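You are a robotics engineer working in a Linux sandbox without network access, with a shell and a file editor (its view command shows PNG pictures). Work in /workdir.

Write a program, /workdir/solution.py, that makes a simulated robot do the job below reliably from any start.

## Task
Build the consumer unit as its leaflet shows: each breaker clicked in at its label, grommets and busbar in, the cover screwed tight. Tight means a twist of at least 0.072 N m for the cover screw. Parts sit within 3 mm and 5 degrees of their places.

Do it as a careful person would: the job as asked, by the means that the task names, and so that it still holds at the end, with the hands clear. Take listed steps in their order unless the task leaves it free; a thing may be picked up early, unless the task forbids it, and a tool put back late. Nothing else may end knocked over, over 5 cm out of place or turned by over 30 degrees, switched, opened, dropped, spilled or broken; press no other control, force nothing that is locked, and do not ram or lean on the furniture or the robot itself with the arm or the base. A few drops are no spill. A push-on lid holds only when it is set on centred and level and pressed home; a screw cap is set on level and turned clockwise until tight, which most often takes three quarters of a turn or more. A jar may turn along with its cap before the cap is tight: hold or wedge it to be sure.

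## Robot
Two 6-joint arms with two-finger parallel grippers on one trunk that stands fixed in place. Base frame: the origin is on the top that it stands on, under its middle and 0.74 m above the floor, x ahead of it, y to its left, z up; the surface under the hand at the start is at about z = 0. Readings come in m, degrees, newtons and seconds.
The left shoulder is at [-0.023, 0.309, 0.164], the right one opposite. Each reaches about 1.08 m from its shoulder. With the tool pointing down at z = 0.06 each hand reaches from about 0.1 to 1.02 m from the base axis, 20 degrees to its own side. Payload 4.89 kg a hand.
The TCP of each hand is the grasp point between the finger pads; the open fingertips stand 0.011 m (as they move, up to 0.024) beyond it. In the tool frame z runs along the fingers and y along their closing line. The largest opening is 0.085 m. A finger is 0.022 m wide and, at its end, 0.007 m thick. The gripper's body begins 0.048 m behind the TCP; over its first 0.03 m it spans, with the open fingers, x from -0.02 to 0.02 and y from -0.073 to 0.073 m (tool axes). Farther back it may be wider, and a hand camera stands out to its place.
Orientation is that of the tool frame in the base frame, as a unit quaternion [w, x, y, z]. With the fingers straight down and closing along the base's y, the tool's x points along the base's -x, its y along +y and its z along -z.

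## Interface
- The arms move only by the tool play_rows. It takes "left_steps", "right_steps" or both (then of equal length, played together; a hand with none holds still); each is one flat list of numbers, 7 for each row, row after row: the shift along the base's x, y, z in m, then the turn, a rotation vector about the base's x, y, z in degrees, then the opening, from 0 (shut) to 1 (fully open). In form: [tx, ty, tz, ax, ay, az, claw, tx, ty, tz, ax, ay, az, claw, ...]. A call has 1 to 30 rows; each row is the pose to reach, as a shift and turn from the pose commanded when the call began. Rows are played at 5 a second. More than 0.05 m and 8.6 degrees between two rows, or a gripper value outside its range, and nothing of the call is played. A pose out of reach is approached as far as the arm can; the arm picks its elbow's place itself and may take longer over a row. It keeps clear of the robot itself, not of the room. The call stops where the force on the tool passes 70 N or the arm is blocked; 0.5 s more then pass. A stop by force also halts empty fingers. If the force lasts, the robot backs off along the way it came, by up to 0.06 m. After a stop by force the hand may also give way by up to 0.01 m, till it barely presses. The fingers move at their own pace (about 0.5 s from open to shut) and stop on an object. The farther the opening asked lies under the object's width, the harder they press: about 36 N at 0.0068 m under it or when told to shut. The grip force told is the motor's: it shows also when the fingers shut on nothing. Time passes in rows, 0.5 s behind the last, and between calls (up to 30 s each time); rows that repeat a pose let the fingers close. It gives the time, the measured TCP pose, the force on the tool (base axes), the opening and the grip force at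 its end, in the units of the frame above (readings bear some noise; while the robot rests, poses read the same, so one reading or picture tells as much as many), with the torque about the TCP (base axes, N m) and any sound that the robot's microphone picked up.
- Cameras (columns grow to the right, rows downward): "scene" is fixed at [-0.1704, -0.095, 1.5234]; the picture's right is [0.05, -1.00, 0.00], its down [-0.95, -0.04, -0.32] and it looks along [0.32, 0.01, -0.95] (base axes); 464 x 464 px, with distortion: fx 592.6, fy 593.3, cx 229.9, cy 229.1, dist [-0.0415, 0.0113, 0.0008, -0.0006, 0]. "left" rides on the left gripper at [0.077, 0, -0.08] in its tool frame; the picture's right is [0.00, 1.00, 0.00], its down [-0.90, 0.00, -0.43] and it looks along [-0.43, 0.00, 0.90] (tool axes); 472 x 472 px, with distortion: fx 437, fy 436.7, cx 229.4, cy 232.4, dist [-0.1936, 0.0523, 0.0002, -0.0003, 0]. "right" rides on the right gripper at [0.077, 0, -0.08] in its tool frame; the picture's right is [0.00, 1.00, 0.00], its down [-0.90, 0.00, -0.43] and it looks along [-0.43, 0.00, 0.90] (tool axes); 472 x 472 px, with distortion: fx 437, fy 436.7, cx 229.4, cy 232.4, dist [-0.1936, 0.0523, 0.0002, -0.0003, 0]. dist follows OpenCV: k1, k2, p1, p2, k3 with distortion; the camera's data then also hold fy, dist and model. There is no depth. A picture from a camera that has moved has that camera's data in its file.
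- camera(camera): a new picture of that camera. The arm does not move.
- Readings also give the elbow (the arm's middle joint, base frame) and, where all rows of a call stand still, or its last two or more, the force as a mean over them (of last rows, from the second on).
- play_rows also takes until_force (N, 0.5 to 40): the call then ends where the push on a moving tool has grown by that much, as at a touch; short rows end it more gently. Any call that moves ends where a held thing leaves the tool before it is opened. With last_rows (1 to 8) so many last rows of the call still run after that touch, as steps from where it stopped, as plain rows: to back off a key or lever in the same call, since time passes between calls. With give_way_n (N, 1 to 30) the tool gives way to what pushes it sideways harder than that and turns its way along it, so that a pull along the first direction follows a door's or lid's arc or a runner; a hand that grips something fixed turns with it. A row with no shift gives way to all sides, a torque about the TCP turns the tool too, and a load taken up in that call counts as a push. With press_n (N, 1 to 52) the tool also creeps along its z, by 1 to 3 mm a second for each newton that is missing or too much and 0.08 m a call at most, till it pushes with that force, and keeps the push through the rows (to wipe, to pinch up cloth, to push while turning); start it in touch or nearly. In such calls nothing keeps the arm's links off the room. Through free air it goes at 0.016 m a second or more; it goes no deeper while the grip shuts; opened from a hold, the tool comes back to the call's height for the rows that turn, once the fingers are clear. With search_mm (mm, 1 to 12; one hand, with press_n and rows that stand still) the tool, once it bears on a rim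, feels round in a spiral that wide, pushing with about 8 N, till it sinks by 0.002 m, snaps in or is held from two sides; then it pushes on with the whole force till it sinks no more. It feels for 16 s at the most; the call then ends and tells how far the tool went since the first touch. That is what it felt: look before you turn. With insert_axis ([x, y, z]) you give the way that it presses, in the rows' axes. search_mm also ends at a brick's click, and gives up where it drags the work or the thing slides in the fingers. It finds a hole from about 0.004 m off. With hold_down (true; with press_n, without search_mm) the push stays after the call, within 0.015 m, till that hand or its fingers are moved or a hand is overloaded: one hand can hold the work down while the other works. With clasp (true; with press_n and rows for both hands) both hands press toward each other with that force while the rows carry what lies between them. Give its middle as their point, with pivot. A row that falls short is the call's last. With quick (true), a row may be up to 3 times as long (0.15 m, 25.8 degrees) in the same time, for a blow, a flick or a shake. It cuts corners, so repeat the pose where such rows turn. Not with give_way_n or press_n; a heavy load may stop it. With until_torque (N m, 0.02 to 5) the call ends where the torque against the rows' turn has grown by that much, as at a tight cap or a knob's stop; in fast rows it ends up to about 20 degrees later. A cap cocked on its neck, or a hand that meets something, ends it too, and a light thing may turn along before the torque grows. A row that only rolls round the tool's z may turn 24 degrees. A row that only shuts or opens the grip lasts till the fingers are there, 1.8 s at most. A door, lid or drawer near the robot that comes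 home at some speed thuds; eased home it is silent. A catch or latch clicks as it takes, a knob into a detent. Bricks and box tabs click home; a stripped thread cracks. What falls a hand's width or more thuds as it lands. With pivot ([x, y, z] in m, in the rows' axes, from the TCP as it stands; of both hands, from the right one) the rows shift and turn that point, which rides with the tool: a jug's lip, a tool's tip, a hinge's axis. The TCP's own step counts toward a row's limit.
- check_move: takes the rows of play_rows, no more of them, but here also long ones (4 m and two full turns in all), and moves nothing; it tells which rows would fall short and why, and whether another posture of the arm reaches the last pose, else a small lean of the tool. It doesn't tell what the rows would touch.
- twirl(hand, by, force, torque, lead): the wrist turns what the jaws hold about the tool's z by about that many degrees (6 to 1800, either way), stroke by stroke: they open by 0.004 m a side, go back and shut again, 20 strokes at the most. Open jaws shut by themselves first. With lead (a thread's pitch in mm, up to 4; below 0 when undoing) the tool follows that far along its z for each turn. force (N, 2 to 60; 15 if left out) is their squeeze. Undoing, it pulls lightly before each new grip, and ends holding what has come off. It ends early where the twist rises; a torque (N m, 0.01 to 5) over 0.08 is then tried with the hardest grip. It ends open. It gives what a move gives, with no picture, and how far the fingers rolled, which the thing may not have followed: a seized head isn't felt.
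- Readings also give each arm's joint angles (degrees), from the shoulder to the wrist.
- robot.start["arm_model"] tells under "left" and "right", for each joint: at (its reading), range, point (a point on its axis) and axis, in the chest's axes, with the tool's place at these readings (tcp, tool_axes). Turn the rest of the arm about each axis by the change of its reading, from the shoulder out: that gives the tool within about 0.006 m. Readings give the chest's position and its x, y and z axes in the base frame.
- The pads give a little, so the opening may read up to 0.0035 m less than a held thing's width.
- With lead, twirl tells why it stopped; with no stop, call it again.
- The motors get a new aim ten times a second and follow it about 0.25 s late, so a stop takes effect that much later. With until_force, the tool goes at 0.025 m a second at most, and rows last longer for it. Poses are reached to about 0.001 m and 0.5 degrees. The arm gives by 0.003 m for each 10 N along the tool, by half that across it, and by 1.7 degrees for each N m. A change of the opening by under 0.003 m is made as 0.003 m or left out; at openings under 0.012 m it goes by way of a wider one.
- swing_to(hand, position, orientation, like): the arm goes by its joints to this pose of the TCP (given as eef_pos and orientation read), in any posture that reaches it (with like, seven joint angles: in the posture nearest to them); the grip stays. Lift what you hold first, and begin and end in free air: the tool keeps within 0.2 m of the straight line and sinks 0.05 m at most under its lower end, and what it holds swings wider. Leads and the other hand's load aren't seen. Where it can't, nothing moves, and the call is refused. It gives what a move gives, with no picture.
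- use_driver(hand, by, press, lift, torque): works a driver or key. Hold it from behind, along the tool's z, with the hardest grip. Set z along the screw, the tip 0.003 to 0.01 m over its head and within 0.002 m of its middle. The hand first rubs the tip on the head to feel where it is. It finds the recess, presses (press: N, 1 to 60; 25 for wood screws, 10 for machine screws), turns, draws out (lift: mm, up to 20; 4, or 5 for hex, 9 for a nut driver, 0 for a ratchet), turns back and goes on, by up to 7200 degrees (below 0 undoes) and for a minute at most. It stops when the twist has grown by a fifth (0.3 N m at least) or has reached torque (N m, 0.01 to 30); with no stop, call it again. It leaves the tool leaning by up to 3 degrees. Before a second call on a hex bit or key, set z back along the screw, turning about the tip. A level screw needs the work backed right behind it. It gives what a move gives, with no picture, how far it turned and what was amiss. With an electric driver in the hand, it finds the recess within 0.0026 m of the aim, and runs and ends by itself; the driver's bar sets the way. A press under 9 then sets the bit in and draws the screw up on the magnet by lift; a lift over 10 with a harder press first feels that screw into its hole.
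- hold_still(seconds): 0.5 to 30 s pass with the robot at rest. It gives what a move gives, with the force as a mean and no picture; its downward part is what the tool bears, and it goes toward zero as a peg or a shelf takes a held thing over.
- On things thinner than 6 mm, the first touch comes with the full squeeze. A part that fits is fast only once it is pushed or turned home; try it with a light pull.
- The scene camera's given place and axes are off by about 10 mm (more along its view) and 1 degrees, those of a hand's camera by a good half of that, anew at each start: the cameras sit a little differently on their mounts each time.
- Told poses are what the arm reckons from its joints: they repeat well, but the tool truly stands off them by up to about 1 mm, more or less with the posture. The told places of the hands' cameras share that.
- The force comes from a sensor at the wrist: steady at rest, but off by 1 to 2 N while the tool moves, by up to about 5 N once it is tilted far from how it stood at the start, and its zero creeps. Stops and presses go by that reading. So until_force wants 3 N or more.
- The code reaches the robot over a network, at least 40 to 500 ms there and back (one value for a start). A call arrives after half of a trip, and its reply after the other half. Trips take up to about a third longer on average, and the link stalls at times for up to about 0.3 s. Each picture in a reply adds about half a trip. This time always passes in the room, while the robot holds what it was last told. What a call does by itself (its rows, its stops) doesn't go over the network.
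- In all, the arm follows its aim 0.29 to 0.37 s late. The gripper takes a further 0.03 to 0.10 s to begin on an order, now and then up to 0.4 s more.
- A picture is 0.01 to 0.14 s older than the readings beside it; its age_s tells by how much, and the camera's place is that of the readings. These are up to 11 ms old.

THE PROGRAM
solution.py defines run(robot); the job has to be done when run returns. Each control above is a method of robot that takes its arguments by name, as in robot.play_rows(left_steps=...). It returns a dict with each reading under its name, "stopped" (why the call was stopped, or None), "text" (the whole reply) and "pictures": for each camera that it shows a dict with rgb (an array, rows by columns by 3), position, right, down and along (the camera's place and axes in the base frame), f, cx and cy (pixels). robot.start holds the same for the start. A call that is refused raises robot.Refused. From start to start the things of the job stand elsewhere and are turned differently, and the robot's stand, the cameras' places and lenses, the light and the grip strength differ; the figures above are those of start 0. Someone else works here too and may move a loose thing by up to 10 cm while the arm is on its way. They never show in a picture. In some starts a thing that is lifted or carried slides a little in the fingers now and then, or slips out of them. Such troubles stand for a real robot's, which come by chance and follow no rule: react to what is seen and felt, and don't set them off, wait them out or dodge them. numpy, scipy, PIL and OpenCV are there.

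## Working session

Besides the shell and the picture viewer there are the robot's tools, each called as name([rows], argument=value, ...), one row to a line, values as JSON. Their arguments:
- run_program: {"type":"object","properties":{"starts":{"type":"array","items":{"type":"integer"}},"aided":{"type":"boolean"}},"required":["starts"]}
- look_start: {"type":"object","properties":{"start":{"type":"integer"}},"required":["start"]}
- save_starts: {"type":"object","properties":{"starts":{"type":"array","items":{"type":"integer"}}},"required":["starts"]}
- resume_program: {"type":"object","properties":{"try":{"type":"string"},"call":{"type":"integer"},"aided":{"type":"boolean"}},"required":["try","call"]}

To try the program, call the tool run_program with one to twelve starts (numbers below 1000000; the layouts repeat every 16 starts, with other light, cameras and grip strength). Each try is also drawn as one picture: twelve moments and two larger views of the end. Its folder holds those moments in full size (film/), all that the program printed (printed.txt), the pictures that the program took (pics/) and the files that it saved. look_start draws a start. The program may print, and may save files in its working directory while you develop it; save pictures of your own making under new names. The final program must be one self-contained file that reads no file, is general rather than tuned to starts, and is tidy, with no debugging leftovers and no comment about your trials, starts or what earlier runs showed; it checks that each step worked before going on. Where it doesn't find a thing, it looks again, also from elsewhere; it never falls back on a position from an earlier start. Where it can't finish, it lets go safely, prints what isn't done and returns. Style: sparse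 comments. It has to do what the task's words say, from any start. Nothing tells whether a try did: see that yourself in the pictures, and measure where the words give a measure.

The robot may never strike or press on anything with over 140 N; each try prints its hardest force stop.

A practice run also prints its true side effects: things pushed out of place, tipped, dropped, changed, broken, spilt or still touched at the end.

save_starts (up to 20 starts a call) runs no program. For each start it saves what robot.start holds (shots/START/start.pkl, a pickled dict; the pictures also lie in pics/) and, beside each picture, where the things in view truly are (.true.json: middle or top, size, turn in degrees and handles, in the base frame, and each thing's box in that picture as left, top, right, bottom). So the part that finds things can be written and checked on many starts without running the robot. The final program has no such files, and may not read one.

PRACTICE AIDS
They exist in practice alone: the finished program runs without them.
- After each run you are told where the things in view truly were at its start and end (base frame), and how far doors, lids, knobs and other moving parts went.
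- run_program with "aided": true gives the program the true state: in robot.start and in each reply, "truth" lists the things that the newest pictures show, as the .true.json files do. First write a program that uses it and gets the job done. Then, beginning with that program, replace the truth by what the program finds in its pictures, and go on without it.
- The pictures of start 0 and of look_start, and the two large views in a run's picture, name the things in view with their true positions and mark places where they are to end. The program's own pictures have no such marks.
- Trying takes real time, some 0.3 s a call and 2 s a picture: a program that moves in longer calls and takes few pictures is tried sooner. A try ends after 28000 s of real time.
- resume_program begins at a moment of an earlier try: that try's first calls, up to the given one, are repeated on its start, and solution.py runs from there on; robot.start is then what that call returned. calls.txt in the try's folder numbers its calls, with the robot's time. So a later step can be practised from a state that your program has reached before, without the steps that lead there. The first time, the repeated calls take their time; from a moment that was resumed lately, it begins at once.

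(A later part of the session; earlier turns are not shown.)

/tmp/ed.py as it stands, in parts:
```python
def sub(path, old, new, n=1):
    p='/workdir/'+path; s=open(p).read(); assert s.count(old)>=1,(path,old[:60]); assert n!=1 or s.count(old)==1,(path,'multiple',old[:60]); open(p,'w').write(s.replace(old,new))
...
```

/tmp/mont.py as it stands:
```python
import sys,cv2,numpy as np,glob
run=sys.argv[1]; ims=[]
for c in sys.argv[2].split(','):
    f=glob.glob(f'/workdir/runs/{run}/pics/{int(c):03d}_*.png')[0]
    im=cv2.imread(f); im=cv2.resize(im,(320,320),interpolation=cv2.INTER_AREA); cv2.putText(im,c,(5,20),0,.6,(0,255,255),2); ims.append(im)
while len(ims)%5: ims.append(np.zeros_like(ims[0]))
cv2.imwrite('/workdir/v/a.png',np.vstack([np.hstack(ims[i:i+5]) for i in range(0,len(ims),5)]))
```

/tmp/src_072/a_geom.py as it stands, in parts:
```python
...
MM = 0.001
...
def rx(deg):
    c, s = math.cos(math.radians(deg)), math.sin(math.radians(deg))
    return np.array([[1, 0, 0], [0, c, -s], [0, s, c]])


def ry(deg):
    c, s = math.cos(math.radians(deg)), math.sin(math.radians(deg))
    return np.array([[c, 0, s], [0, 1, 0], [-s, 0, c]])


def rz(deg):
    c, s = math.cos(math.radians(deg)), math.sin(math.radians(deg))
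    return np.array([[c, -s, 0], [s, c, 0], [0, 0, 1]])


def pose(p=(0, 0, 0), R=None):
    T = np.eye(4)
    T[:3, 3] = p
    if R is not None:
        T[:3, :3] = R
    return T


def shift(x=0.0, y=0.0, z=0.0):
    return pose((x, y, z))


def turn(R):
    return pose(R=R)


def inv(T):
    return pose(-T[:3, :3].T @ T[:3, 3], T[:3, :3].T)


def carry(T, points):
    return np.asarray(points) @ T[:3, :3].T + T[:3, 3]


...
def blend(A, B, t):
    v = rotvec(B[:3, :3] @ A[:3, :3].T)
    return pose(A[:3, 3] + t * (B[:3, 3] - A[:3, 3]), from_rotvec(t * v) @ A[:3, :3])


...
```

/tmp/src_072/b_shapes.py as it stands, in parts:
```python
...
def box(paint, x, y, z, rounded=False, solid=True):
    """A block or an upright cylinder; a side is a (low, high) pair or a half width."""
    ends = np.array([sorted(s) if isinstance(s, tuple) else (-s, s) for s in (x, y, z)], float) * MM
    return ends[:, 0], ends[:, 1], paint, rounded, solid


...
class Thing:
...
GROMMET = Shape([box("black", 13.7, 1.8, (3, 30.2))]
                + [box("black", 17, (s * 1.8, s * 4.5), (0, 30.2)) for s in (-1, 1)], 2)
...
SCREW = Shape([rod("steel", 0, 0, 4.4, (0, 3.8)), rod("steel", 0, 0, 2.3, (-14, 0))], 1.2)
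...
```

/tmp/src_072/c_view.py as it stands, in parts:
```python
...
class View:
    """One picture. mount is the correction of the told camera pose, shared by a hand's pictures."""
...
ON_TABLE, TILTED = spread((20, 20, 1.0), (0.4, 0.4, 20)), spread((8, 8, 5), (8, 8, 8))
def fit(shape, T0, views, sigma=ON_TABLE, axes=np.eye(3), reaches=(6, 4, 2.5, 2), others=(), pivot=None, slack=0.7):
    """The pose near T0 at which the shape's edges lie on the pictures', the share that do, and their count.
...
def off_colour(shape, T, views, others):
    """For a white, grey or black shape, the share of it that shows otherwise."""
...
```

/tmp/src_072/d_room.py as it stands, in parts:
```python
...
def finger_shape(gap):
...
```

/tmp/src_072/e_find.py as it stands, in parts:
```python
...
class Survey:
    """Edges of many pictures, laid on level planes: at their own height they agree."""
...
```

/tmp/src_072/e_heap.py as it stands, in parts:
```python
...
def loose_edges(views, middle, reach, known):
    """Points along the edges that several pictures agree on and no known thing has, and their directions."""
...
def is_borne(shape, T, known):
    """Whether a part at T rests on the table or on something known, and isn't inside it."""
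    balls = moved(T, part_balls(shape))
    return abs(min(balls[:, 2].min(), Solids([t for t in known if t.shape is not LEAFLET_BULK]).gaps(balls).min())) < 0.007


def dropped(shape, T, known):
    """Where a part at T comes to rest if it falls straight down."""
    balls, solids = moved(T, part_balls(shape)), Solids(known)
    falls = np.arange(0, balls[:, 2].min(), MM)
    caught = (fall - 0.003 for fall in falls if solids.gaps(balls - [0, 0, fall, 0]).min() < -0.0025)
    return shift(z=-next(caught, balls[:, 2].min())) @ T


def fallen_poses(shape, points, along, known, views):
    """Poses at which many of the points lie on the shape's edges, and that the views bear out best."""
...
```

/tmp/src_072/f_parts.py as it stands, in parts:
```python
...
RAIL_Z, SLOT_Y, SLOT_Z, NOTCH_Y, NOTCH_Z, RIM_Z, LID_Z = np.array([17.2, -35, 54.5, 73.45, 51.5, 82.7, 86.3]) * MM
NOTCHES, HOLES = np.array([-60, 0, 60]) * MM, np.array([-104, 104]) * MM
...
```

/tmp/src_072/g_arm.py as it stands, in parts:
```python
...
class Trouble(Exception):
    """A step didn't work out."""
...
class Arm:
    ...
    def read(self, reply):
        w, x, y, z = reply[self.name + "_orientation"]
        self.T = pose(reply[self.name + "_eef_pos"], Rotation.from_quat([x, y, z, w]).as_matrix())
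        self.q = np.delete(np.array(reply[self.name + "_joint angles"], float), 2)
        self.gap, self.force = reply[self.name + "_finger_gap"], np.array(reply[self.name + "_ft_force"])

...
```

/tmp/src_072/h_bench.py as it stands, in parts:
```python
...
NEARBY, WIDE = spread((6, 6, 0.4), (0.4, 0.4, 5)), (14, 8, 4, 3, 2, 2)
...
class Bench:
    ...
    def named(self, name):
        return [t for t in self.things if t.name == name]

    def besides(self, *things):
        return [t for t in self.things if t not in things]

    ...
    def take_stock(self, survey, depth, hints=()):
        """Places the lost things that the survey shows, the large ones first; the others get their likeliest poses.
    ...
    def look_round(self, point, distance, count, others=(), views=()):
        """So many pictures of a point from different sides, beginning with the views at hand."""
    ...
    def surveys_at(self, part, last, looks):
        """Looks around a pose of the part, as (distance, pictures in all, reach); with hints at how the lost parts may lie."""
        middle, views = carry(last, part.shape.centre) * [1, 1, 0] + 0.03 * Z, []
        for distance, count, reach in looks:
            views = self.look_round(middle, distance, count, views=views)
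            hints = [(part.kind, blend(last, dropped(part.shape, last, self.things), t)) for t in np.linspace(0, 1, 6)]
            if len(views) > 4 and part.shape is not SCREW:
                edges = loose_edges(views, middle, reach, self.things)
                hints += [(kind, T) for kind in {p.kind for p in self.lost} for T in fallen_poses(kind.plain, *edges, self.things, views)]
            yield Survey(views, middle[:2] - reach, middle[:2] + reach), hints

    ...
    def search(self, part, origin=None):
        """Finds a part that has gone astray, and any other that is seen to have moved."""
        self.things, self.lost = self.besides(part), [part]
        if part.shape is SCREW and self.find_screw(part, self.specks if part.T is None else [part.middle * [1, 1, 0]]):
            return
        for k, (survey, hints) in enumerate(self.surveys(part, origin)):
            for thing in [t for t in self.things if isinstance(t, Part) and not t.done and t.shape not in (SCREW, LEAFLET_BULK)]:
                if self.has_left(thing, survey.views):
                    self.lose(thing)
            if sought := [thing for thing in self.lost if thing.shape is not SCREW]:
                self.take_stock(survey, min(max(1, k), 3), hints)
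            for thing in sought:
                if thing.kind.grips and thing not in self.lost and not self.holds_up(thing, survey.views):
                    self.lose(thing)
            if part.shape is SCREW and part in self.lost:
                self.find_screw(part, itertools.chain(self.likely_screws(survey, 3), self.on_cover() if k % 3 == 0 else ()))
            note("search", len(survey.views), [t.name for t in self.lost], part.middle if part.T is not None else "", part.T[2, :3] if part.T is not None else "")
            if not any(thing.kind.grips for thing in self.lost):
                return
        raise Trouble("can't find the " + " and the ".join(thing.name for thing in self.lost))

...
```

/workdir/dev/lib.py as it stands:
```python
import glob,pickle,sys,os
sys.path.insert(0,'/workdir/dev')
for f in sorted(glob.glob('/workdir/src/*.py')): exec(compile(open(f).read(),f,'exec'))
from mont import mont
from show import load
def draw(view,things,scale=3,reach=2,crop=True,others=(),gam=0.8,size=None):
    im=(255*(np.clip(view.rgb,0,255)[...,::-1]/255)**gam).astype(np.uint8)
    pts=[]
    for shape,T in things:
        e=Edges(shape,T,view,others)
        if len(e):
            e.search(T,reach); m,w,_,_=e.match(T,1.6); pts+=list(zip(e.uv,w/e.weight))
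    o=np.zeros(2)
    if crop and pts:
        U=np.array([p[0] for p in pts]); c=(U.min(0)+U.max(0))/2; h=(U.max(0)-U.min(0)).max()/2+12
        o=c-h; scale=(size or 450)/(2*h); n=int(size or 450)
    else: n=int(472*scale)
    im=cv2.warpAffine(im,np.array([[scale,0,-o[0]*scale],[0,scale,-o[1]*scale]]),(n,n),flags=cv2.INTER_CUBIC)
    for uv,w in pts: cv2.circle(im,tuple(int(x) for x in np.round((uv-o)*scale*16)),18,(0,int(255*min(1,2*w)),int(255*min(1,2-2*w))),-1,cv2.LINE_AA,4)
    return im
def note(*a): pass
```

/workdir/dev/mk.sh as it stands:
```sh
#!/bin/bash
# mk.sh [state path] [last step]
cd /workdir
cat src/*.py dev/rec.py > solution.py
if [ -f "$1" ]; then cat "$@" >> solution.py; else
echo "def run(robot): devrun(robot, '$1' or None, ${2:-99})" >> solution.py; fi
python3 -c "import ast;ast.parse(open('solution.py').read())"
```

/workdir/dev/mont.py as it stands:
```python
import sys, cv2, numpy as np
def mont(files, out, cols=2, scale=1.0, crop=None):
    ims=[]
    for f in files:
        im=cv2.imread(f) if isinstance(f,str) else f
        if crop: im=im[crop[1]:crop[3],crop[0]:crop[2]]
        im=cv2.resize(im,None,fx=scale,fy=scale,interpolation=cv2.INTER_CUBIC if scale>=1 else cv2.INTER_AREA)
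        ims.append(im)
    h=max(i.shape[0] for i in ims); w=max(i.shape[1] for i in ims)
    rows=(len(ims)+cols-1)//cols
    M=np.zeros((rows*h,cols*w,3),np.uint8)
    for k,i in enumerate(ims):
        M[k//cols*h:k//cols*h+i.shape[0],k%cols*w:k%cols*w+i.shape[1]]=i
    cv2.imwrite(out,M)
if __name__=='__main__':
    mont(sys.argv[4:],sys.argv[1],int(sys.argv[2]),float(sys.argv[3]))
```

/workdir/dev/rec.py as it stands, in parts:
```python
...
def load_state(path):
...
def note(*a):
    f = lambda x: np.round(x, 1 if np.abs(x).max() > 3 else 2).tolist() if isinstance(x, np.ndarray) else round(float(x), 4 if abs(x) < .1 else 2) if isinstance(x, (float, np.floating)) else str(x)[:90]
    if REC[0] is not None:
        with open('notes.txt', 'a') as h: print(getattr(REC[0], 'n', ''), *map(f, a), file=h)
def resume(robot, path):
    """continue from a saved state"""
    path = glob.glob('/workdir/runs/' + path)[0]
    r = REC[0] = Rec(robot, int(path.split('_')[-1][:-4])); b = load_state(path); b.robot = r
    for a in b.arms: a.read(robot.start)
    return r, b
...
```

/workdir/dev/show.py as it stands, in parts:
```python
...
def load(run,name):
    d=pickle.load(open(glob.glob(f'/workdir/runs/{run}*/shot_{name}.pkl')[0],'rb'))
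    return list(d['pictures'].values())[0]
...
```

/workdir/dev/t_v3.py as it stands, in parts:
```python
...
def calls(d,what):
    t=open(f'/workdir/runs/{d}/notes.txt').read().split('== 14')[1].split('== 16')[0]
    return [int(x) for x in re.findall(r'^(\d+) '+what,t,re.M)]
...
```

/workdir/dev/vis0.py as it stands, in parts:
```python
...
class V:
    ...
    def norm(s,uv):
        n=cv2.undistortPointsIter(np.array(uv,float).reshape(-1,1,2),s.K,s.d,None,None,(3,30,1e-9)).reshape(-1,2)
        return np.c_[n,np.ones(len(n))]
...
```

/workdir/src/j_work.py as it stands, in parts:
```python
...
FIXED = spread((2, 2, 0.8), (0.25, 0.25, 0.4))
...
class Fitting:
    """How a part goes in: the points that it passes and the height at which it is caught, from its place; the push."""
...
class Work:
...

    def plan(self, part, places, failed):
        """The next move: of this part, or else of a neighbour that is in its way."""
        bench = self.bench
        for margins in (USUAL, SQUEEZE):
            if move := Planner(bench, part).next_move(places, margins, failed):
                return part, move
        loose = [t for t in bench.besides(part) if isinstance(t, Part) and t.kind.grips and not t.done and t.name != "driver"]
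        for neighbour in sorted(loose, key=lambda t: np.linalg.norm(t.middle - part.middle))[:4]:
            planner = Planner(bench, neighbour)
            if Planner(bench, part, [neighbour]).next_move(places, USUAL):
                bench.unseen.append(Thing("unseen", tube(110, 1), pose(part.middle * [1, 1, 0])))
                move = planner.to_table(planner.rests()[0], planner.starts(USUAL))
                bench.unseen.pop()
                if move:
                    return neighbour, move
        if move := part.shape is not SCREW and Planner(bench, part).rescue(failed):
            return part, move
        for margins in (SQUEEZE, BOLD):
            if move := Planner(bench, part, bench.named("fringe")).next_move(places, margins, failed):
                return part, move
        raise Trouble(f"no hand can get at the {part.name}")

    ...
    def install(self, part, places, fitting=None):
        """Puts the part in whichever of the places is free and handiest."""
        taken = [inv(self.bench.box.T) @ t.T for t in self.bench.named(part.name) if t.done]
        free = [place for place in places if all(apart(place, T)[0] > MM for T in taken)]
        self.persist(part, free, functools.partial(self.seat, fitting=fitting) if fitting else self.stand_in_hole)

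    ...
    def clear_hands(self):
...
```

```bash
cd /workdir; sed -n 60,178p src/e_find.py; cat src/e_heap.py
```

```text
                              borderMode=cv2.BORDER_REPLICATE)

    def cover(self, z):
        """How many pictures show each cell of this level."""
        (grid, coarse), count = self.grid(6, z), 0
        for view, free in zip(self.views, self.free):
            uv = view.project(grid)
            u, v = np.clip(uv, 0, view.size - 1).astype(int).T
            count = count + (free[v, u] & ((uv > 1) & (uv < view.size - 2)).all(1))
        return self.spread_out(count, coarse, 6)

    def level(self, z):
        z = round(z / 0.003) * 0.003
        if z not in self.levels:
            total = np.zeros((*self.size, BINS), np.float32)
            for view, (a, b, strength) in zip(self.views, self.rays):
                eye = view.T[:3, 3]
                p, q = (eye[:2] + r[:, :2] * ((z - eye[2]) / np.minimum(r[:, 2], -1e-3))[:, None] for r in (a, b))
                cell = np.round((p - self.low) / CELL).astype(int)
                keep = ((cell >= 0) & (cell < self.size)).all(1) & (a[:, 2] < -0.4)
                if not keep.any():
                    continue
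                bins = np.arctan2(*(q - p)[keep].T[::-1]) / np.pi * BINS
                first = cell[keep].min(0)
                i, j = (cell[keep] - first).T
                marks = np.zeros((i.max() + 1, j.max() + 1, BINS), np.float32)
                for k in (np.floor(bins), np.ceil(bins)):
                    np.maximum.at(marks, (i, j, k.astype(int) % BINS), strength[keep])
                marks = cv2.addWeighted(marks, 1 / 3, cv2.dilate(marks, np.ones((3, 3), np.uint8)), 2 / 3, 0)
                total[first[0]:first[0] + len(marks), first[1]:first[1] + marks.shape[1]] += marks
            total = np.ascontiguousarray(total.transpose(2, 0, 1)) / (np.maximum(self.cover(z), 1) + 0.7)
            self.levels[z] = (100 * np.clip(total - cv2.blur(total.mean(0), (9, 9)), 0, 1)).astype(np.uint8)
        return self.levels[z]

    def sweep(self, shape, rest, most, span=180, taken=()):
        """The likeliest poses of a shape that rests like this, with their shares of matching edges."""
        centre = carry(rest, shape.centre) * [1, 1, 0]
        points, tangents = shape.outline(carry(inv(rest), centre + Z))
        P, along = carry(rest, points) - centre, tangents @ rest[:3, :3].T
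        eyes = [carry(inv(rest), centre + rz(a) @ [0.3, 0, 1]) for a in range(45, 360, 90)]
        open_sky = sum(shape.cast(eye, points - eye)[0] > 1 - 0.8 * MM for eye in eyes)
        keep = np.flatnonzero((np.abs(along[:, 2]) < 0.9) & (open_sky >= 3) & (P[:, 2] < 0.085))
        keep = keep[np.unique(np.linspace(0, len(keep) - 1, 70).astype(int))]
        P, along = P[keep], along[keep]
        radius = np.hypot(P[:, 0], P[:, 1]).max()
        size = np.ptp(P, axis=0)
        slim = [1.1 * size[0], 0] if size[0] > 1.5 * size[1] and size[1] < 0.03 else None
        pad, (n, m) = int(radius / CELL) + 2, self.size
        maps = {z: np.pad(self.level(z), ((0, 0), (pad, pad), (pad, pad))) for z in set(P[:, 2].round(3))}
        best, yaws = np.zeros((n, m), np.uint16), np.zeros((n, m), np.float32)
        for yaw in np.linspace(-span, span, math.ceil(2 * span / min(10, math.degrees(0.004 / radius))) + 1):
            cells = np.round((P @ rz(yaw).T)[:, :2] / CELL).astype(int) + pad
            bins = np.round((np.arctan2(along[:, 1], along[:, 0]) + math.radians(yaw)) / np.pi * BINS).astype(int)
            total = np.zeros((n, m), np.uint16)
            for z, k, (i, j) in zip(P[:, 2].round(3), bins % BINS, cells):
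                total += maps[z][k, i:i + n, j:j + m]
            if slim:
                step = np.round(rz(yaw)[:2, :2] @ slim / CELL).astype(int)
                total = cv2.subtract(total, (np.roll(total, step, (0, 1)) + np.roll(total, -step, (0, 1))) // 3)
            yaws[total > best] = yaw
            best = np.maximum(best, total)
        for thing in taken:
            for piece in carry(thing.T, thing.shape.corners).reshape(-1, 8, 3):
                self.fill(best, piece, 0)
        found = []
        for _ in range(most):
            i, j = np.unravel_index(best.argmax(), best.shape)
            place = pose([*(self.low + CELL * np.array([i, j])), 0], rz(yaws[i, j]))
            found.append((best[i, j] / 100 / len(P), place @ pose(-centre) @ rest))
            cv2.circle(best, (int(j), int(i)), 5, 0, -1)
        return found

    def pick_out(self, wanted, known, tilted, hints):
        """The things that show best, with their scores; wanted holds (name, shape, rests, how many), hints (name, pose)."""
        found, best, most = [], [], {name: count for name, _, _, count in wanted}
        for name, shape, rests, count in wanted:
            guesses = [T for rest in rests for _, T in self.sweep(shape, rest, count + 2, taken=known)]
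            for T in guesses:
                T, score, seen = fit(shape, T, self.views, reaches=(5, 3, 2, 2), others=known)
                found.append((score, seen, Thing(name, shape, T)))
                hints = hints + [(name, T)] * bool(tilted and score > 0.3)
            for T in (T for hinted, T in hints if hinted is name):
                T, score, seen = fit(shape, T, self.views, TILTED if tilted else ON_TABLE, reaches=(8, 6, 4, 3, 2, 2), others=known)
                found.append(((score - 0.05 * tilted) * is_borne(shape, T, known), seen, Thing(name, shape, T)))
        found = [(score - 0.5 * max(0, off_colour(t.shape, t.T, self.views, known) - 0.3), seen, t)
                 for score, seen, t in found if score > 0.3 and seen > 25]
        for score, seen, thing in sorted(found, key=lambda f: -f[0]):
            outdone = any(same_place(t, thing, 0.02) and s > score - 0.07 and n > 1.6 * seen for s, n, t in found)
            room = sum(t.name is thing.name for _, t in best) < most[thing.name] and not overlaps(thing, [t for _, t in best])
            if room and not outdone and not any(same_place(t, thing, 0.008) for t in known):
                best.append((score, thing))
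        return best

    def specks(self, most):
        """Small, lone, glinting spots on the bare table, the plainest first."""
        grid, coarse = self.grid(1, 0.003)
        total, count = np.zeros((2, *coarse), np.float32)
        for view, bare in zip(self.views, self.bare):
            light = np.log(view.rgb.mean(2) + 8)
            busy = cv2.GaussianBlur(np.abs(light - cv2.GaussianBlur(light, (0, 0), 2.5)), (0, 0), 1.5)
            uv = view.project(grid).reshape(*coarse, 2).astype(np.float32)
            shown = cv2.remap(bare.astype(np.float32), uv, None, cv2.INTER_NEAREST)
            total += shown * np.sqrt(cv2.remap(busy, uv, None, cv2.INTER_LINEAR))
            count += shown
        busy = (total / (count + 0.1)) ** 2
        ring = np.abs(np.hypot(*np.indices((21, 21)) - 10) - 8.5) < 1.5
        lone = cv2.GaussianBlur(busy, (0, 0), 2) - 0.6 * cv2.dilate(busy, ring.astype(np.uint8))
        lone[cv2.erode(count, np.ones((3, 3), np.uint8)) < 1] = 0
        found = []
        for _ in range(most):
            i, j = np.unravel_index(lone.argmax(), lone.shape)
            found.append((float(lone[i, j]), np.array([*(self.low + CELL * np.array([i, j])), 0.003])))
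            cv2.circle(lone, (int(j), int(i)), 7, 0, -1)
        return found

    def fill(self, chart, points, value):
        cells = np.round((points[:, :2] - self.low) / CELL).astype(np.int32)[:, ::-1]
        cv2.fillConvexPoly(chart, cv2.convexHull(np.ascontiguousarray(cells)), value)



# ---------------------------------------------------------------- seeing a part that lies anyhow

CUBE_TURNS = Rotation.create_group("O").as_matrix()


class Lines:
    """The straight edges in a picture that aren't those of known things, as the rays to their two ends."""

    def __init__(self, view, known):
        grey = np.uint8(255 * np.clip(view.rgb.mean(2) / 255, 0, 1) ** 0.7)
        ends = cv2.createLineSegmentDetector(cv2.LSD_REFINE_STD, 1.0, 0.6, 0.5).detect(grey)[0].reshape(-1, 2, 2)
        ends = ends[np.linalg.norm(ends[:, 0] - ends[:, 1], axis=1) > 11]
        taken = np.ascontiguousarray(~unveiled(view, view.hides + [t for t in known if t.shape is LEAFLET_BULK]), np.uint8)
        for thing in known:
            edges = Edges(thing.shape, thing.T, view, [t for t in known if t is not thing])
            for point, along in zip(edges.P, edges.along * thing.shape.step / 2) if thing.shape.step < 0.1 else ():
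                cv2.polylines(taken, [np.int32(8 * view.project(carry(thing.T, [point - along, point + along])))], False, 1, 3, shift=3)
        u, v = np.clip(np.round(np.linspace(ends[:, 0], ends[:, 1], 9)), 0, view.size - 1).astype(int).T
        self.eye, self.rays = view.T[:3, 3], view.rays(ends[taken[v, u].mean(1) < 0.7].astype(float)).reshape(-1, 2, 3)
        self.normals = unit(np.cross(self.rays[:, 0], self.rays[:, 1]))
        self.ways = self.rays[:, 1] - self.rays[:, 0]

    def overlap(self, spans, k):
        """The share of each span (two points) that runs beside line k."""
        t = ((unit(spans - self.eye) - self.rays[k, :1]) * self.ways[k, None]).sum(-1) / (self.ways[k, None] ** 2).sum(-1)
        return np.ptp(np.clip(t, 0, 1), axis=1) / (np.ptp(t, axis=1) + 1e-9)

    def support(self, spans):
        """How well the picture bears out each span."""
        miss = np.abs((spans - self.eye) @ self.normals.T).max(1)
        i, k = np.nonzero(miss < 0.003)
        best = np.zeros(len(spans))
        np.maximum.at(best, i, np.exp(-(miss[i, k] / 0.002) ** 2) * np.minimum(1.5 * self.overlap(spans[i], k), 1))
        return best


def loose_edges(views, middle, reach, known):
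    """Points along the edges that several pictures agree on and no known thing has, and their directions."""
    lines, solids, found = [Lines(view, known) for view in views], Solids(known), [np.zeros((0, 6))]
    for own in lines:
        others = [other for other in lines if other is not own]
        for rays, normal in zip(own.rays, own.normals):
            spans = []
            for other in others:
                k = np.flatnonzero((np.abs(other.normals @ normal) < 0.975) & (np.abs(other.normals @ rays.T) > 0.02).all(1))
                meets = own.eye + ((other.normals[k] @ (other.eye - own.eye))[:, None] / (other.normals[k] @ rays.T))[..., None] * rays
                spans.append(meets[(np.abs(meets[..., 2] - 0.09) < 0.095).all(1) & (other.overlap(meets, k) > 0.4)])
            spans = np.concatenate(spans)
            support = sum(other.support(spans) for other in others)
            if support.max(initial=0) > 2.1:
                a, b = spans[support.argmax()]
                points = np.linspace(a, b, 2 + int(np.linalg.norm(b - a) / 0.003))
                free = np.minimum(points[:, 2], solids.gaps(np.c_[points, np.zeros(len(points))])) > 0.003
                free &= np.linalg.norm((points - middle)[:, :2], axis=1) < reach
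                found.append(np.c_[points, np.tile(unit(b - a), (len(points), 1))][free])
    return np.hsplit(np.concatenate(found), 2)


def square_frames(along, most=5):
    """Rotations whose axes many of the directions follow; the chief directions are also tried on their own."""
    along, counts = np.unique(along, axis=0, return_counts=True)
    frames, fresh, cos = [], np.ones(len(along)), np.abs(along @ along.T)
    parallel = np.exp((cos - 1) / 0.003) * counts
    for k in range(most if len(along) else 0):
        first = (parallel @ fresh).argmax()
        second = (parallel @ (0.3 + fresh) * (cos[first] < 0.12)).argmax()
        frames += [aiming(along[first], Z + 0.01 * X) @ rz(a) for a in (0, 22, 45, 68) if k < 3]
        if cos[first, second] < 0.12:
            frames.append(aiming(along[first], along[second]))
            fresh *= 1 - 0.9 * (cos[second] > 0.99)
        fresh *= cos[first] < 0.99
    return frames


def is_borne(shape, T, known):
    """Whether a part at T rests on the table or on something known, and isn't inside it."""
    balls = moved(T, part_balls(shape))
    return abs(min(balls[:, 2].min(), Solids([t for t in known if t.shape is not LEAFLET_BULK]).gaps(balls).min())) < 0.007


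def dropped(shape, T, known):
    """Where a part at T comes to rest if it falls straight down."""
    balls, solids = moved(T, part_balls(shape)), Solids(known)
    falls = np.arange(0, balls[:, 2].min(), MM)
    caught = (fall - 0.003 for fall in falls if solids.gaps(balls - [0, 0, fall, 0]).min() < -0.0025)
    return shift(z=-next(caught, balls[:, 2].min())) @ T


def fallen_poses(shape, points, along, known, views):
    """Poses at which many of the points lie on the shape's edges, and that the views bear out best."""
    def shown(T):
        edges = filter(len, (Edges(shape, T, view, known) for view in views))
        return sum(e.search(T, 5).match(T, 4)[1].sum() - 0.35 * e.weight.sum() for e in edges)

    found = []
    for frame, cube in itertools.product(square_frames(along), CUBE_TURNS):
        R = frame @ cube
        votes = np.concatenate([((points @ R)[np.abs(along @ R[:, k]) > 0.985, None]
                                 - shape.points[np.abs(shape.tangents[:, k]) > 0.999]).reshape(-1, 3) for k in range(3)])
        cells = np.round((votes - votes.min(0)) / 0.003).astype(int)
        size = cells.max(0) + 1
        tally = np.bincount(np.ravel_multi_index(cells.T, size), minlength=size.prod()).reshape(size)
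        tally = ndimage.gaussian_filter(tally.astype(np.float32), 0.6, mode="constant", truncate=2)
        for _ in range(3):
            peak = np.array(np.unravel_index(tally.argmax(), size))
            found.append((tally.max(), pose(R @ (votes.min(0) + 0.003 * peak), R)))
            tally[tuple(slice(max(k - 2, 0), k + 3) for k in peak)] = 0
    poses = []
    for _, T in sorted(found, key=lambda f: -f[0]):
        if len(poses) < 120 and is_borne(shape, T, known) and not any(alike(shape, T, other) for other in poses):
            poses.append(T)
    poses = sorted(poses, key=shown)[-12:]
    slid = [T @ pose(mm * MM * axis) for T in poses[-4:] for axis in (X, Y, Z) for mm in (-27, -18, -9, 9, 18, 27)]
    return poses + sorted(slid, key=shown)[-3:]


def alike(shape, A, B):
    """Whether the shape fills the same room in both poses."""
    return np.linalg.norm(carry(A, shape.corners)[:, None] - carry(B, shape.corners), axis=2).min(1).max() < 0.004
```

```bash
cd /workdir/dev; export OMP_NUM_THREADS=1 OPENBLAS_NUM_THREADS=1; cat > t_262c.py <<'E'
from replay import *
import json, lib
np.set_printoptions(precision=3,suppress=True,linewidth=160)
b=load_state(glob.glob('/workdir/runs/074_start262/state_00*')[0])
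g=min(b.named('grommet'),key=lambda t:np.linalg.norm(t.middle-b.box.middle)); TRUE=g.T
a=b.arms[1]
def view(k,gap=0.085):
    p=json.load(open(f'/workdir/runs/072_start262/pics/{k:03d}_right.json')); p['rgb']=cv2.imread(f'/workdir/runs/072_start262/pics/{k:03d}_right.png')[...,::-1]
    C=pose(p['position'],np.c_[p['right'],p['down'],p['along']]); T=C@inv(a.lens)
    return View(p,a.mount,[Thing('fingers',finger_shape(gap),T)])
def show(tag,T,*more): print(tag,carry(inv(b.box.T)@T,GROMMET.centre)/MM,'up',T[2,:3],'normal',(inv(b.box.T)@T)[:3,1],*more)
show('true',TRUE)
if __name__=='__main__':
  for ks in ((81,84,86),(81,84,86,89,91,93),(103,105,107)):
    V=[view(k) for k in ks]
    b.things=b.besides(g); b.lost=[g]; g.T=None
    mid=np.array([0.39,-0.09,0.03]); hints=[]
    if len(V)>4:
        hints=[(g.kind,T) for T in fallen_poses(GROMMET,*loose_edges(V,mid,0.23,b.things),b.things,V)]
    s=Survey(V,mid[:2]-0.16,mid[:2]+0.16)
    b.take_stock(s,1,hints); others=b.besides(g)
    show(str(ks)+(' lost' if b.lost else ' found'),g.T,fit(GROMMET,g.T,V,TILTED,others=others)[1:])
    T,sc,n=fit(GROMMET,TRUE,V,TILTED,others=others); show('   from true',T,sc,n)
    for k,v in zip(ks,V): print('      ',k,np.round(fit(GROMMET,g.T,[v],FIXED,others=others)[1:],2),np.round(fit(GROMMET,TRUE,[v],FIXED,others=others)[1:],2))
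    v=view(97,0.04); T,sc,n=fit(GROMMET,g.T,[v],NEARBY,reaches=WIDE,others=others,slack=0); show('   locate',T,sc,n)
E
python3 t_262c.py
```

```text
true [91.839 35.726 31.144] up [ 1.    -0.    -0.003] normal [-0.915 -0.403 -0.001]
(81, 84, 86) lost [179.972 -66.063   4.144] up [-0.  1. -0.] normal [-0.001  0.     1.   ] (np.float64(0.34662870503005017), np.float64(37.0))
   from true [91.829 35.79  31.127] up [ 1.    -0.017 -0.001] normal [-0.916 -0.401 -0.018] 0.7265837349841879 187.60000000000002
       81 [0. 0.] [ 0.79 77.2 ]
       84 [  0.34 110.  ] [ 0.76 97.2 ]
       86 [0. 0.] [ 0.54 61.2 ]
   locate [179.972 -66.063   4.144] up [-0.  1. -0.] normal [-0.001  0.     1.   ] 0.0 0
(81, 84, 86, 89, 91, 93) found [91.569 35.752 30.966] up [ 1.    -0.002  0.002] normal [-0.917 -0.399 -0.003] (np.float64(0.70839928016024), np.float64(397.6))
   from true [91.585 35.755 30.894] up [ 1.    -0.002  0.   ] normal [-0.917 -0.399 -0.003] 0.7115382536164906 479.6
       81 [ 0.79 77.2 ] [ 0.79 77.2 ]
       84 [ 0.76 98.2 ] [ 0.76 97.2 ]
       86 [ 0.54 61.2 ] [ 0.54 61.2 ]
       89 [ 0.57 61.2 ] [ 0.58 70.2 ]
       91 [  0.74 100.2 ] [ 0.73 98.2 ]
       93 [ 0.79 79.6 ] [ 0.8 77.6]
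   locate [91.841 36.091 30.991] up [ 1.    -0.     0.002] normal [-0.916 -0.402 -0.001] 0.6778635588358833 60.6
(103, 105, 107) found [175.184  -5.374   1.512] up [0.024 0.972 0.233] normal [-0.234 -0.001  0.972] (np.float64(0.6658303137803953), np.float64(87.0))
   from true [91.79  35.259 30.566] up [ 1.    -0.005 -0.009] normal [-0.919 -0.395 -0.005] 0.6507317753478808 208.2
       103 [ 0.65 31.  ] [ 0.58 83.8 ]
       105 [ 0.69 26.  ] [ 0.67 76.2 ]
       107 [ 0.39 51.  ] [ 0.65 66.2 ]
   locate [175.5    -4.508   1.511] up [0.024 0.972 0.233] normal [-0.235 -0.012  0.972] 0.32708897689948113 45.0
```

```bash
cd /workdir/dev; export OMP_NUM_THREADS=1 OPENBLAS_NUM_THREADS=1; cat > t_262d.py <<'E'
from t_262c import *
b.things=b.besides(g)
for flip in (0,180):
  last=b.box.T@shift(0.06,NOTCH_Y,0.112)@turn(rz(flip))
  for ks,reach in (((81,84,86),0.16),((81,84,86,89,91,93),0.23)):
    V=[view(k) for k in ks]; b.things=b.besides(g); b.lost=[g]; g.T=None
    mid=carry(last,GROMMET.centre)*[1,1,0]+0.03*Z
    hints=[(g.kind, blend(last, dropped(GROMMET, last, b.things), t)) for t in np.linspace(0, 1, 6)]
    if len(V)>4:
        F=fallen_poses(GROMMET,*loose_edges(V,mid,reach,b.things),b.things,V)
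        for T in F:
            T2,sc,n=fit(GROMMET,T,V,TILTED,reaches=(8,6,4,3,2,2),others=b.things)
            if sc>0.42 and flip==0: show('      fallen',T2,round(sc,2),round(n),round(off_colour(GROMMET,T2,V,b.things),2),is_borne(GROMMET,T2,b.things))
        hints+=[(g.kind,T) for T in F]
    s=Survey(V,mid[:2]-reach,mid[:2]+reach); b.take_stock(s,1,hints); others=b.besides(g)
    show(str(ks)+(' lost' if b.lost else ' found'),g.T,fit(GROMMET,g.T,V,TILTED,others=others)[1:])
V=[view(k) for k in (81,84,86,89,91,93)]
for R in (rz(0),rx(180),ry(90),rx(90),rx(20),rx(-20)):
  for y in (55,62):
    T=b.box.T@pose((0.0585,y*MM,0.03),R)@pose(-GROMMET.centre)
    T,sc,n=fit(GROMMET,T,V,TILTED,reaches=(8,6,4,3,2,2),others=others); show('guess',T,round(sc,2),round(n),round(off_colour(GROMMET,T,V,others),2), np.round(fit(GROMMET,T,[view(97,0.041)],NEARBY,reaches=WIDE,others=others,slack=0)[1:],2))
E
python3 t_262d.py; sed -n 199,236p ../src/c_view.py
```

```text
true [91.839 35.726 31.144] up [ 1.    -0.    -0.003] normal [-0.915 -0.403 -0.001]
(81, 84, 86) lost [60.267 74.074 29.673] up [0.189 0.087 0.978] normal [-0.041  0.995  0.086] (np.float64(0.5381375115829157), np.float64(162.6))
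      fallen [93.301 46.666 33.939] up [ 0.027  0.395 -0.918] normal [0.841 0.37  0.396] 0.43 580 0.02 True
      fallen [92.104 30.422 38.559] up [-0.027 -0.028 -0.999] normal [ 0.919  0.392 -0.027] 0.56 528 0.0 True
      fallen [101.219  27.729  35.227] up [ 0.07  -0.396 -0.916] normal [-0.839 -0.373 -0.396] 0.46 482 0.01 True
      fallen [91.222 35.478 35.317] up [-0.997  0.071  0.011] normal [-0.914 -0.4    0.071] 0.55 493 0.01 True
      fallen [101.727  38.237  38.955] up [ 0.742  0.669 -0.036] normal [0.671 0.317 0.67 ] 0.48 570 0.03 True
      fallen [91.564 35.717 31.027] up [ 1.    -0.002  0.003] normal [-0.916 -0.4   -0.002] 0.72 453 0.0 True
      fallen [85.629 32.1   32.794] up [ 0.018  0.554 -0.833] normal [-0.767 -0.325  0.553] 0.46 588 0.06 True
      fallen [97.836 37.571 33.377] up [0.917 0.398 0.007] normal [0.84  0.37  0.398] 0.53 446 0.01 True
      fallen [91.785 35.261 29.908] up [-0.005 -0.034 -0.999] normal [ 0.917  0.397 -0.033] 0.63 508 0.01 True
      fallen [86.284 32.923 28.236] up [-0.866  0.499 -0.032] normal [-0.803 -0.327  0.498] 0.57 600 0.02 True
      fallen [92.104 30.422 38.559] up [-0.027 -0.028 -0.999] normal [ 0.919  0.392 -0.027] 0.56 528 0.0 True
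      fallen [99.027 38.516 29.518] up [ 0.916  0.402 -0.005] normal [0.838 0.367 0.403] 0.58 424 0.01 True
(81, 84, 86, 89, 91, 93) found [91.569 35.752 30.966] up [ 1.    -0.002  0.002] normal [-0.917 -0.399 -0.003] (np.float64(0.70839928016024), np.float64(397.6))
(81, 84, 86) lost [60.231 74.077 29.698] up [-0.188 -0.088  0.978] normal [ 0.041 -0.995 -0.087] (np.float64(0.5411683090569683), np.float64(165.0))
(81, 84, 86, 89, 91, 93) found [91.569 35.752 30.966] up [ 1.    -0.002  0.002] normal [-0.917 -0.399 -0.003] (np.float64(0.70839928016024), np.float64(397.6))
guess [59.314 55.737 31.277] up [ 0.055 -0.018  0.998] normal [ 0.01   1.    -0.018] 0.28 637 0.69 [ 0.38 65.  ]
guess [57.685 63.957 33.91 ] up [-0.047  0.143  0.989] normal [-0.019  0.99   0.142] 0.39 502 0.21 [ 0.29 50.  ]
guess [59.562 54.911 33.405] up [ 0.05   0.019 -0.999] normal [-0.029 -0.999  0.019] 0.27 689 0.7 [ 0.27 81.  ]
guess [58.809 63.743 34.302] up [-0.028 -0.144 -0.989] normal [ 0.009 -0.99  -0.143] 0.37 578 0.21 [ 0.28 61.2 ]
guess [58.48  56.754 30.346] up [-0.998  0.031  0.05 ] normal [-0.009  0.999  0.031] 0.31 496 0.66 [ 0.27 50.2 ]
guess [58.197 62.943 30.861] up [-1.     0.028 -0.01 ] normal [0.011 1.    0.027] 0.38 685 0.29 [ 0.38 44.  ]
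guess [60.757 56.585 29.112] up [ 0.014  0.971 -0.239] normal [ 0.014 -0.238  0.971] 0.3 468 0.6 [ 0.4 48. ]
guess [59.663 61.064 33.323] up [-0.021  1.    -0.01 ] normal [ 0.021 -0.008  1.   ] 0.27 299 0.54 [ 0.39 60.  ]
guess [61.062 57.633 24.499] up [0.024 0.388 0.922] normal [0.038 0.921 0.387] 0.22 485 0.74 [ 0.2 85. ]
guess [59.654 62.319 30.699] up [0.026 0.364 0.931] normal [0.022 0.931 0.364] 0.33 545 0.36 [ 0.21 85.  ]
guess [59.587 54.671 30.004] up [ 0.006 -0.424  0.906] normal [ 0.023  0.905 -0.424] 0.28 559 0.69 [  0.25 106.  ]
guess [61.419 63.121 26.823] up [ 0.227 -0.277  0.934] normal [ 0.116  0.954 -0.278] 0.39 653 0.38 [ 0.29 55.4 ]
def tones(shape, T, views, others):
    """The colour that each paint shows on the shape's upper faces, per picture."""
    found = []
    for view in views:
        colours, paint, axis, area = pixels(shape, T, view, others)
        upper = {name: colours[(paint == k) & (axis == np.abs(T[2, :3]).argmax())] for k, name in enumerate(PAINT)}
        found.append({name: np.median(seen, 0) + 1 for name, seen in upper.items() if len(seen) * area >= 20})
    return found


def off_colour(shape, T, views, others):
    """For a white, grey or black shape, the share of it that shows otherwise."""
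    name, wrong = list(PAINT)[shape.paint[0]], [np.zeros(1)]
    for view in views if name in ("white", "grey", "black") else ():
        colours, paint, _, _ = pixels(shape, T, view, others)
        colours = colours[paint == shape.paint[0]]
        ratio = np.log((colours + 8) / (view.usual + 8))
        tinted = (np.linalg.norm(ratio[:, [0, 2]] - ratio[:, [1]], axis=1) > 0.2) & (colours.min(1) < 215)
        wrong.append(tinted | ((ratio.mean(1) > -0.1) & (name == "black")))
    return np.concatenate(wrong).mean()


def contrast(seen, a, b):
    """The log ratio of two paints' colours; None where no picture shows both."""
    ratios = [np.log(t[a] / t[b]) for t in seen if a in t and b in t]
    return np.median(ratios, 0) if ratios else None


def tint(ratio):
    hue = ratio - ratio.mean()
    return np.r_[hue / max(0.3, np.linalg.norm(hue)), 0.5 * np.clip(ratio.mean(), -1.5, 0)]


def unlikeness(ratio, paint):
    """How far a colour, given as a log ratio to white, is from a paint."""
    if ratio is None:
        return 1.0
    return float(np.linalg.norm(tint(ratio) - tint(0.6 * np.log(np.divide(PAINT[paint], PAINT["white"])))))
```

```bash
cd /workdir; cat > /tmp/e.py <<'E'
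exec(open('/tmp/ed.py').read())
sub('src/h_bench.py','''            views = self.look_round(middle, distance, count, views=views)
            hints = [(part.kind, blend(last, dropped(part.shape, last, self.things), t)) for t in np.linspace(0, 1, 6)]
''','''            views = self.look_round(middle, distance, count, views=views)
            if count < 6 and part.shape is not SCREW:
                continue  # in so few pictures a shadow may pass for the part
            hints = [(part.kind, blend(last, dropped(part.shape, last, self.things), t)) for t in np.linspace(0, 1, 6)]
''')
sub('src/h_bench.py','self.take_stock(survey, min(max(1, k), 3), hints)','self.take_stock(survey, min(k + 1, 3), hints)')
sub('src/j_work.py','''    def plan(self, part, places, failed):
        """The next move: of this part, or else of a neighbour that is in its way."""''','''    def choose(self, part, places, failed):
        """The next move: of this part, or else of a neighbour that is in its way."""''')
sub('src/j_work.py','''                return part, move
        raise Trouble(f"no hand can get at the {part.name}")
''','''                return part, move
        return None

    def plan(self, part, places, failed):
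        """Like choose; where no move is found, the part and its neighbours are looked at anew."""
        for again in range(3):
            if again:
                failed.clear()
                self.bench.search(part)
            if choice := self.choose(part, places, failed):
                return choice
        raise Trouble(f"no hand can get at the {part.name}")
''')
E
python3 /tmp/e.py; python3 - <<'E'
import re
L=[l.split() for l in open('/workdir/runs/072_start261/calls.txt') if l[0].isdigit()]
import os
P=sorted(f for f in os.listdir('/workdir/runs/072_start261/pics') if f.endswith('png') and not f.startswith('000'))
C=[l for l in L if l[3]=='camera']
print(len(P),len(C))
print(' '.join(f"{p[:3]}{p[4]}@{c[0]}/{float(c[1]):.0f}" for p,c in zip(P,C))[1000:])
E
```

```text
137 137
92 346r@299/898 349r@302/904 353r@306/916 361r@314/935 365r@317/944 368r@320/950 372r@324/961 380r@332/980 383r@335/990 387r@338/996 391r@342/1006 399r@350/1025 405l@355/1044 408l@358/1051 412l@362/1064 422l@372/1092 426r@375/1103 429r@378/1110 433r@382/1124 440r@389/1140 444l@393/1154 447l@396/1160 453l@401/1175 455l@403/1178 457l@405/1182 460l@408/1193 462l@410/1196 464l@412/1199 467l@414/1232 470l@417/1238 474l@421/1249 481l@428/1265 486l@433/1280 489l@436/1288 492l@438/1302 495l@441/1311 511l@457/1361 513l@459/1364 516l@461/1378 519l@464/1385 529l@474/1411 531l@476/1414 559r@503/1479 561r@505/1482 563r@507/1492 566r@510/1499 576r@520/1526 579r@522/1528 588r@531/1554 591r@534/1560 595r@538/1571 599r@542/1581 606r@548/1622 610r@552/1633 616r@558/1669
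```

```bash
cd /workdir; python3 /tmp/mont.py 072_start261 444,447,453,455,457,460,462,464,467,470,474,481; sed -n 393,430p runs/072_start261/calls.txt | tr '\n' ';'; head -3 runs/072_start261/calls.txt; cat runs/072_start261/printed.txt; python3 - <<'E'
import os
L=[l.split() for l in open('/workdir/runs/072_start261/calls.txt') if l[0].isdigit()]
P=sorted(f for f in os.listdir('/workdir/runs/072_start261/pics') if f.endswith('png') and not f.startswith('000'))
C=[l for l in L if l[3]=='camera']
print(' '.join(f"{p[:3]}{p[4]}@{c[0]}/{float(c[1]):.0f}" for p,c in zip(P,C))[350:1000])
E
```

```text
393 1153.7 s camera;394 1156.4 s play_rows;395 1160.2 s play_rows;396 1160.5 s camera;397 1162.5 s play_rows;398 1168.0 s play_rows;399 1172.7 s play_rows;400 1174.5 s play_rows;401 1174.9 s camera;402 1177.8 s play_rows;403 1178.1 s camera;404 1181.2 s play_rows;405 1181.5 s camera;406 1190.6 s play_rows;407 1192.3 s play_rows;408 1192.7 s camera;409 1195.7 s play_rows;410 1196.0 s camera;411 1198.5 s play_rows;412 1198.8 s camera;413 1231.9 s play_rows;414 1232.3 s camera;415 1234.5 s play_rows;416 1238.1 s play_rows;417 1238.5 s camera;418 1240.4 s play_rows;419 1246.0 s play_rows;420 1248.7 s play_rows;421 1249.0 s camera;422 1251.0 s play_rows;423 1254.0 s play_rows;424 1256.6 s play_rows;425 1258.0 s play_rows;426 1260.6 s play_rows;427 1265.1 s play_rows;428 1265.4 s camera;429 1271.1 s play_rows;430 1273.4 s play_rows;1 5.3 s play_rows
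2 7.5 s play_rows
3 7.8 s camera
Trying again: the earth leakage breaker slipped.
Trying again: the cover slipped.
The consumer unit is built.
3/225 109l@85/231 112l@88/238 118l@93/254 129l@102/281 133l@105/290 136l@108/297 141l@112/308 149l@119/326 154r@123/357 157r@126/363 162r@130/374 169r@136/394 172r@139/402 177r@143/417 183r@149/438 187r@152/445 192r@157/461 201r@165/480 206l@169/506 209l@172/513 213l@176/524 222r@183/554 225r@186/562 229r@190/577 237r@197/601 240r@200/608 247r@206/625 249r@208/628 251r@210/632 253r@212/639 255r@214/642 257r@216/645 261r@219/683 264r@222/689 268r@226/700 275r@232/722 278r@235/730 283r@240/746 290r@246/766 293r@249/772 297r@253/783 305r@261/802 309r@264/811 312r@267/817 316r@271/828 325r@279/848 328r@282/856 331r@285/862 335r@289/873 343r@297/8
```

View /workdir/v/a.png

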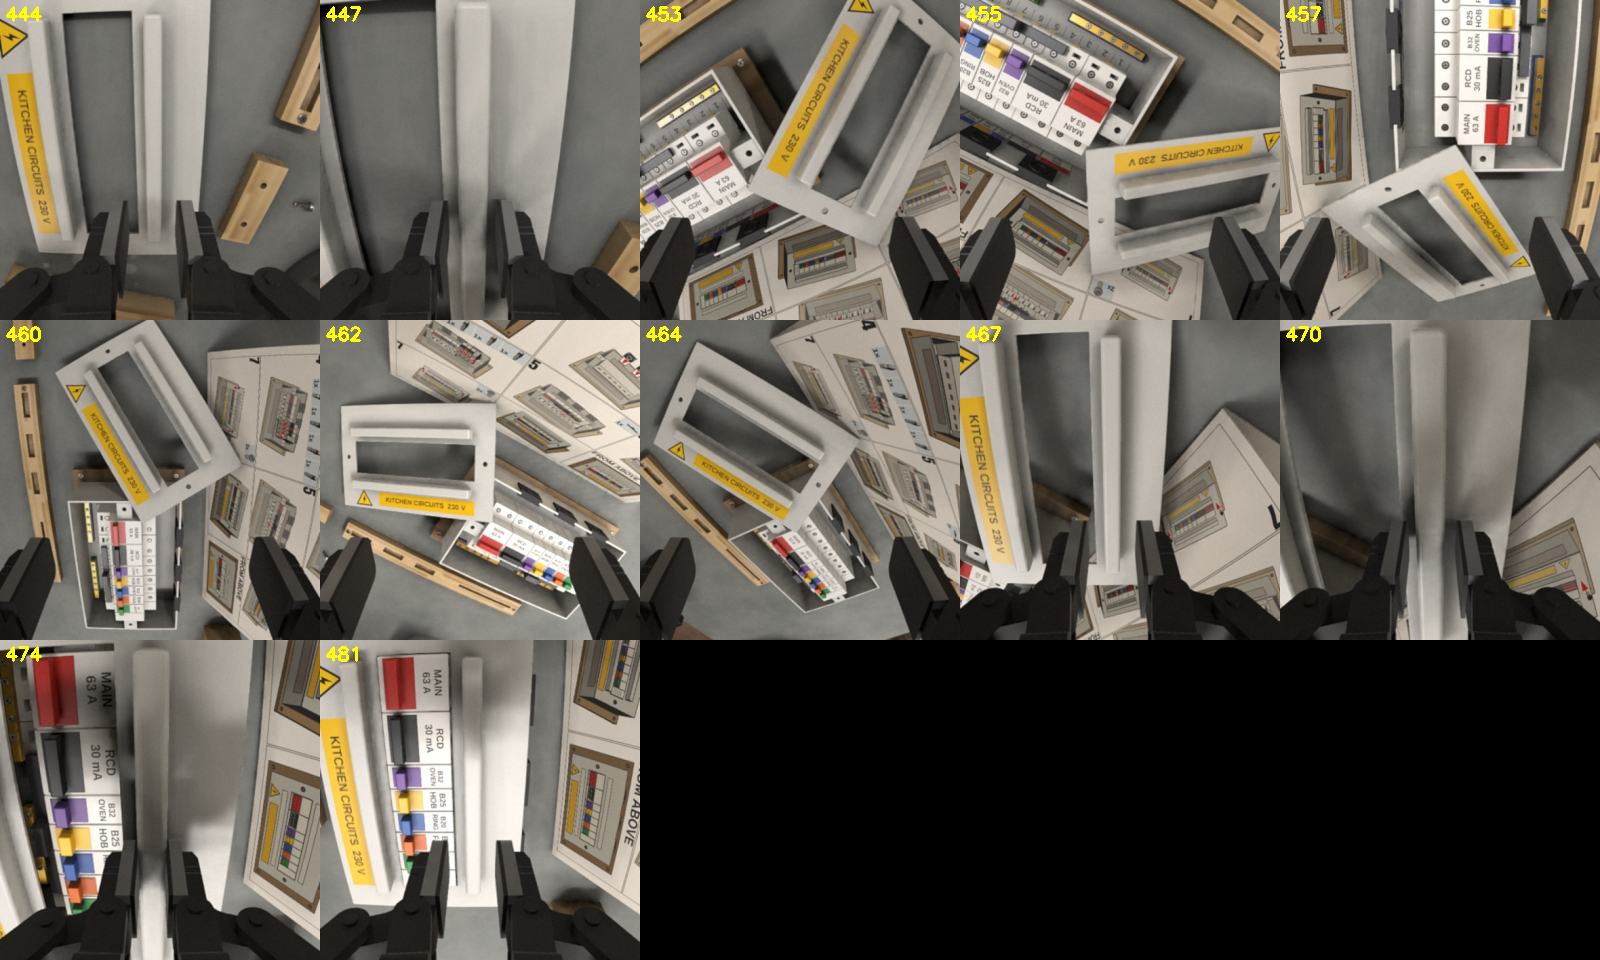

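```bash
cd /workdir; ls runs/074_start262/state*; tail -1 runs/074_start262/calls.txt; cat > dev/x262b.py <<'E'
def run(robot):
    r, b = resume(robot, '074_start262/state_00*')
    g = min(b.named('grommet'), key=lambda t: np.linalg.norm(t.middle - b.box.middle))
    g.T = b.box.T @ shift(0.06, NOTCH_Y, 0.112)
    try:
        b.search(g); note('found', carry(inv(b.box.T), g.middle) / MM)
        Work(b).install(g, [shift(x, NOTCH_Y, NOTCH_Z) for x in NOTCHES], Fitting([(0, 0, 35)], 26, 24))
        note('== DONE')
    except Trouble as e: note('== FAILED', e); print('FAILED', e)
    Work(b).clear_hands()
E
dev/mk.sh dev/x262b.py; cat dev/chaos.py
```

```text
runs/074_start262/state_00_203.pkl
203 512.9 s camera
CH = {'at': None}
def arm_chaos(robot, chance, near=0.16):
    rng = np.random.default_rng(int(np.asarray(robot.start['pictures']['scene']['rgb'], np.int64).sum()) + SALT) if robot.start.get('pictures') else np.random.default_rng(SALT)
    orig, seat, stand = Arm.play, Work.seat, Work.stand_in_hole
    seen = set()
    def prime(part, move):
        CH['at'] = None
        key = part.name if part.name in chance else 'breaker'
        if id(part) not in seen and rng.random() < chance[key]:
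            goal = (move.arm.box @ move.target)[:3, 3]
            CH['at'] = (goal, 0.01, rng.uniform(0.01, 0.08)) if rng.random() < 0.25 else (goal, rng.uniform(0.01, near), 1)
        seen.add(id(part))
    def play(self, poses, **o):
        if self.load and CH['at'] is not None:
            goal, d, h = CH['at']
            fine = [self.T] + list(poses)
            for k, (A, B) in enumerate(zip(fine, fine[1:])):
                for t in np.linspace(0.1, 1, 10):
                    P = blend(A, B, t); v = (P @ self.load.T)[:3, 3] - goal
                    if np.hypot(v[0], v[1]) < d and v[2] < h and (P @ self.load.T)[2, 3] > 0.06 * (h == 1):
                        CH['at'] = None
                        reply = orig(self, list(poses[:k]) + [P], **o)
                        if reply['stopped']: return reply
                        load, self.load = self.load, None
                        note('DROP', load.name, (inv(self.box) @ self.T @ load.T)[:3, 3] / MM)
                        self.opening = min(self.gap + 0.008, FULL_GAP); orig(self, [self.T] * 4); self.opening = 0; self.load = load
                        return orig(self, [self.T] * 4)
        return orig(self, poses, **o)
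    Arm.play = play
    def seat2(self, part, move, fitting): prime(part, move); return seat(self, part, move, fitting)
    def stand2(self, part, move): prime(part, move); return stand(self, part, move)
    Work.seat, Work.stand_in_hole = seat2, stand2
```

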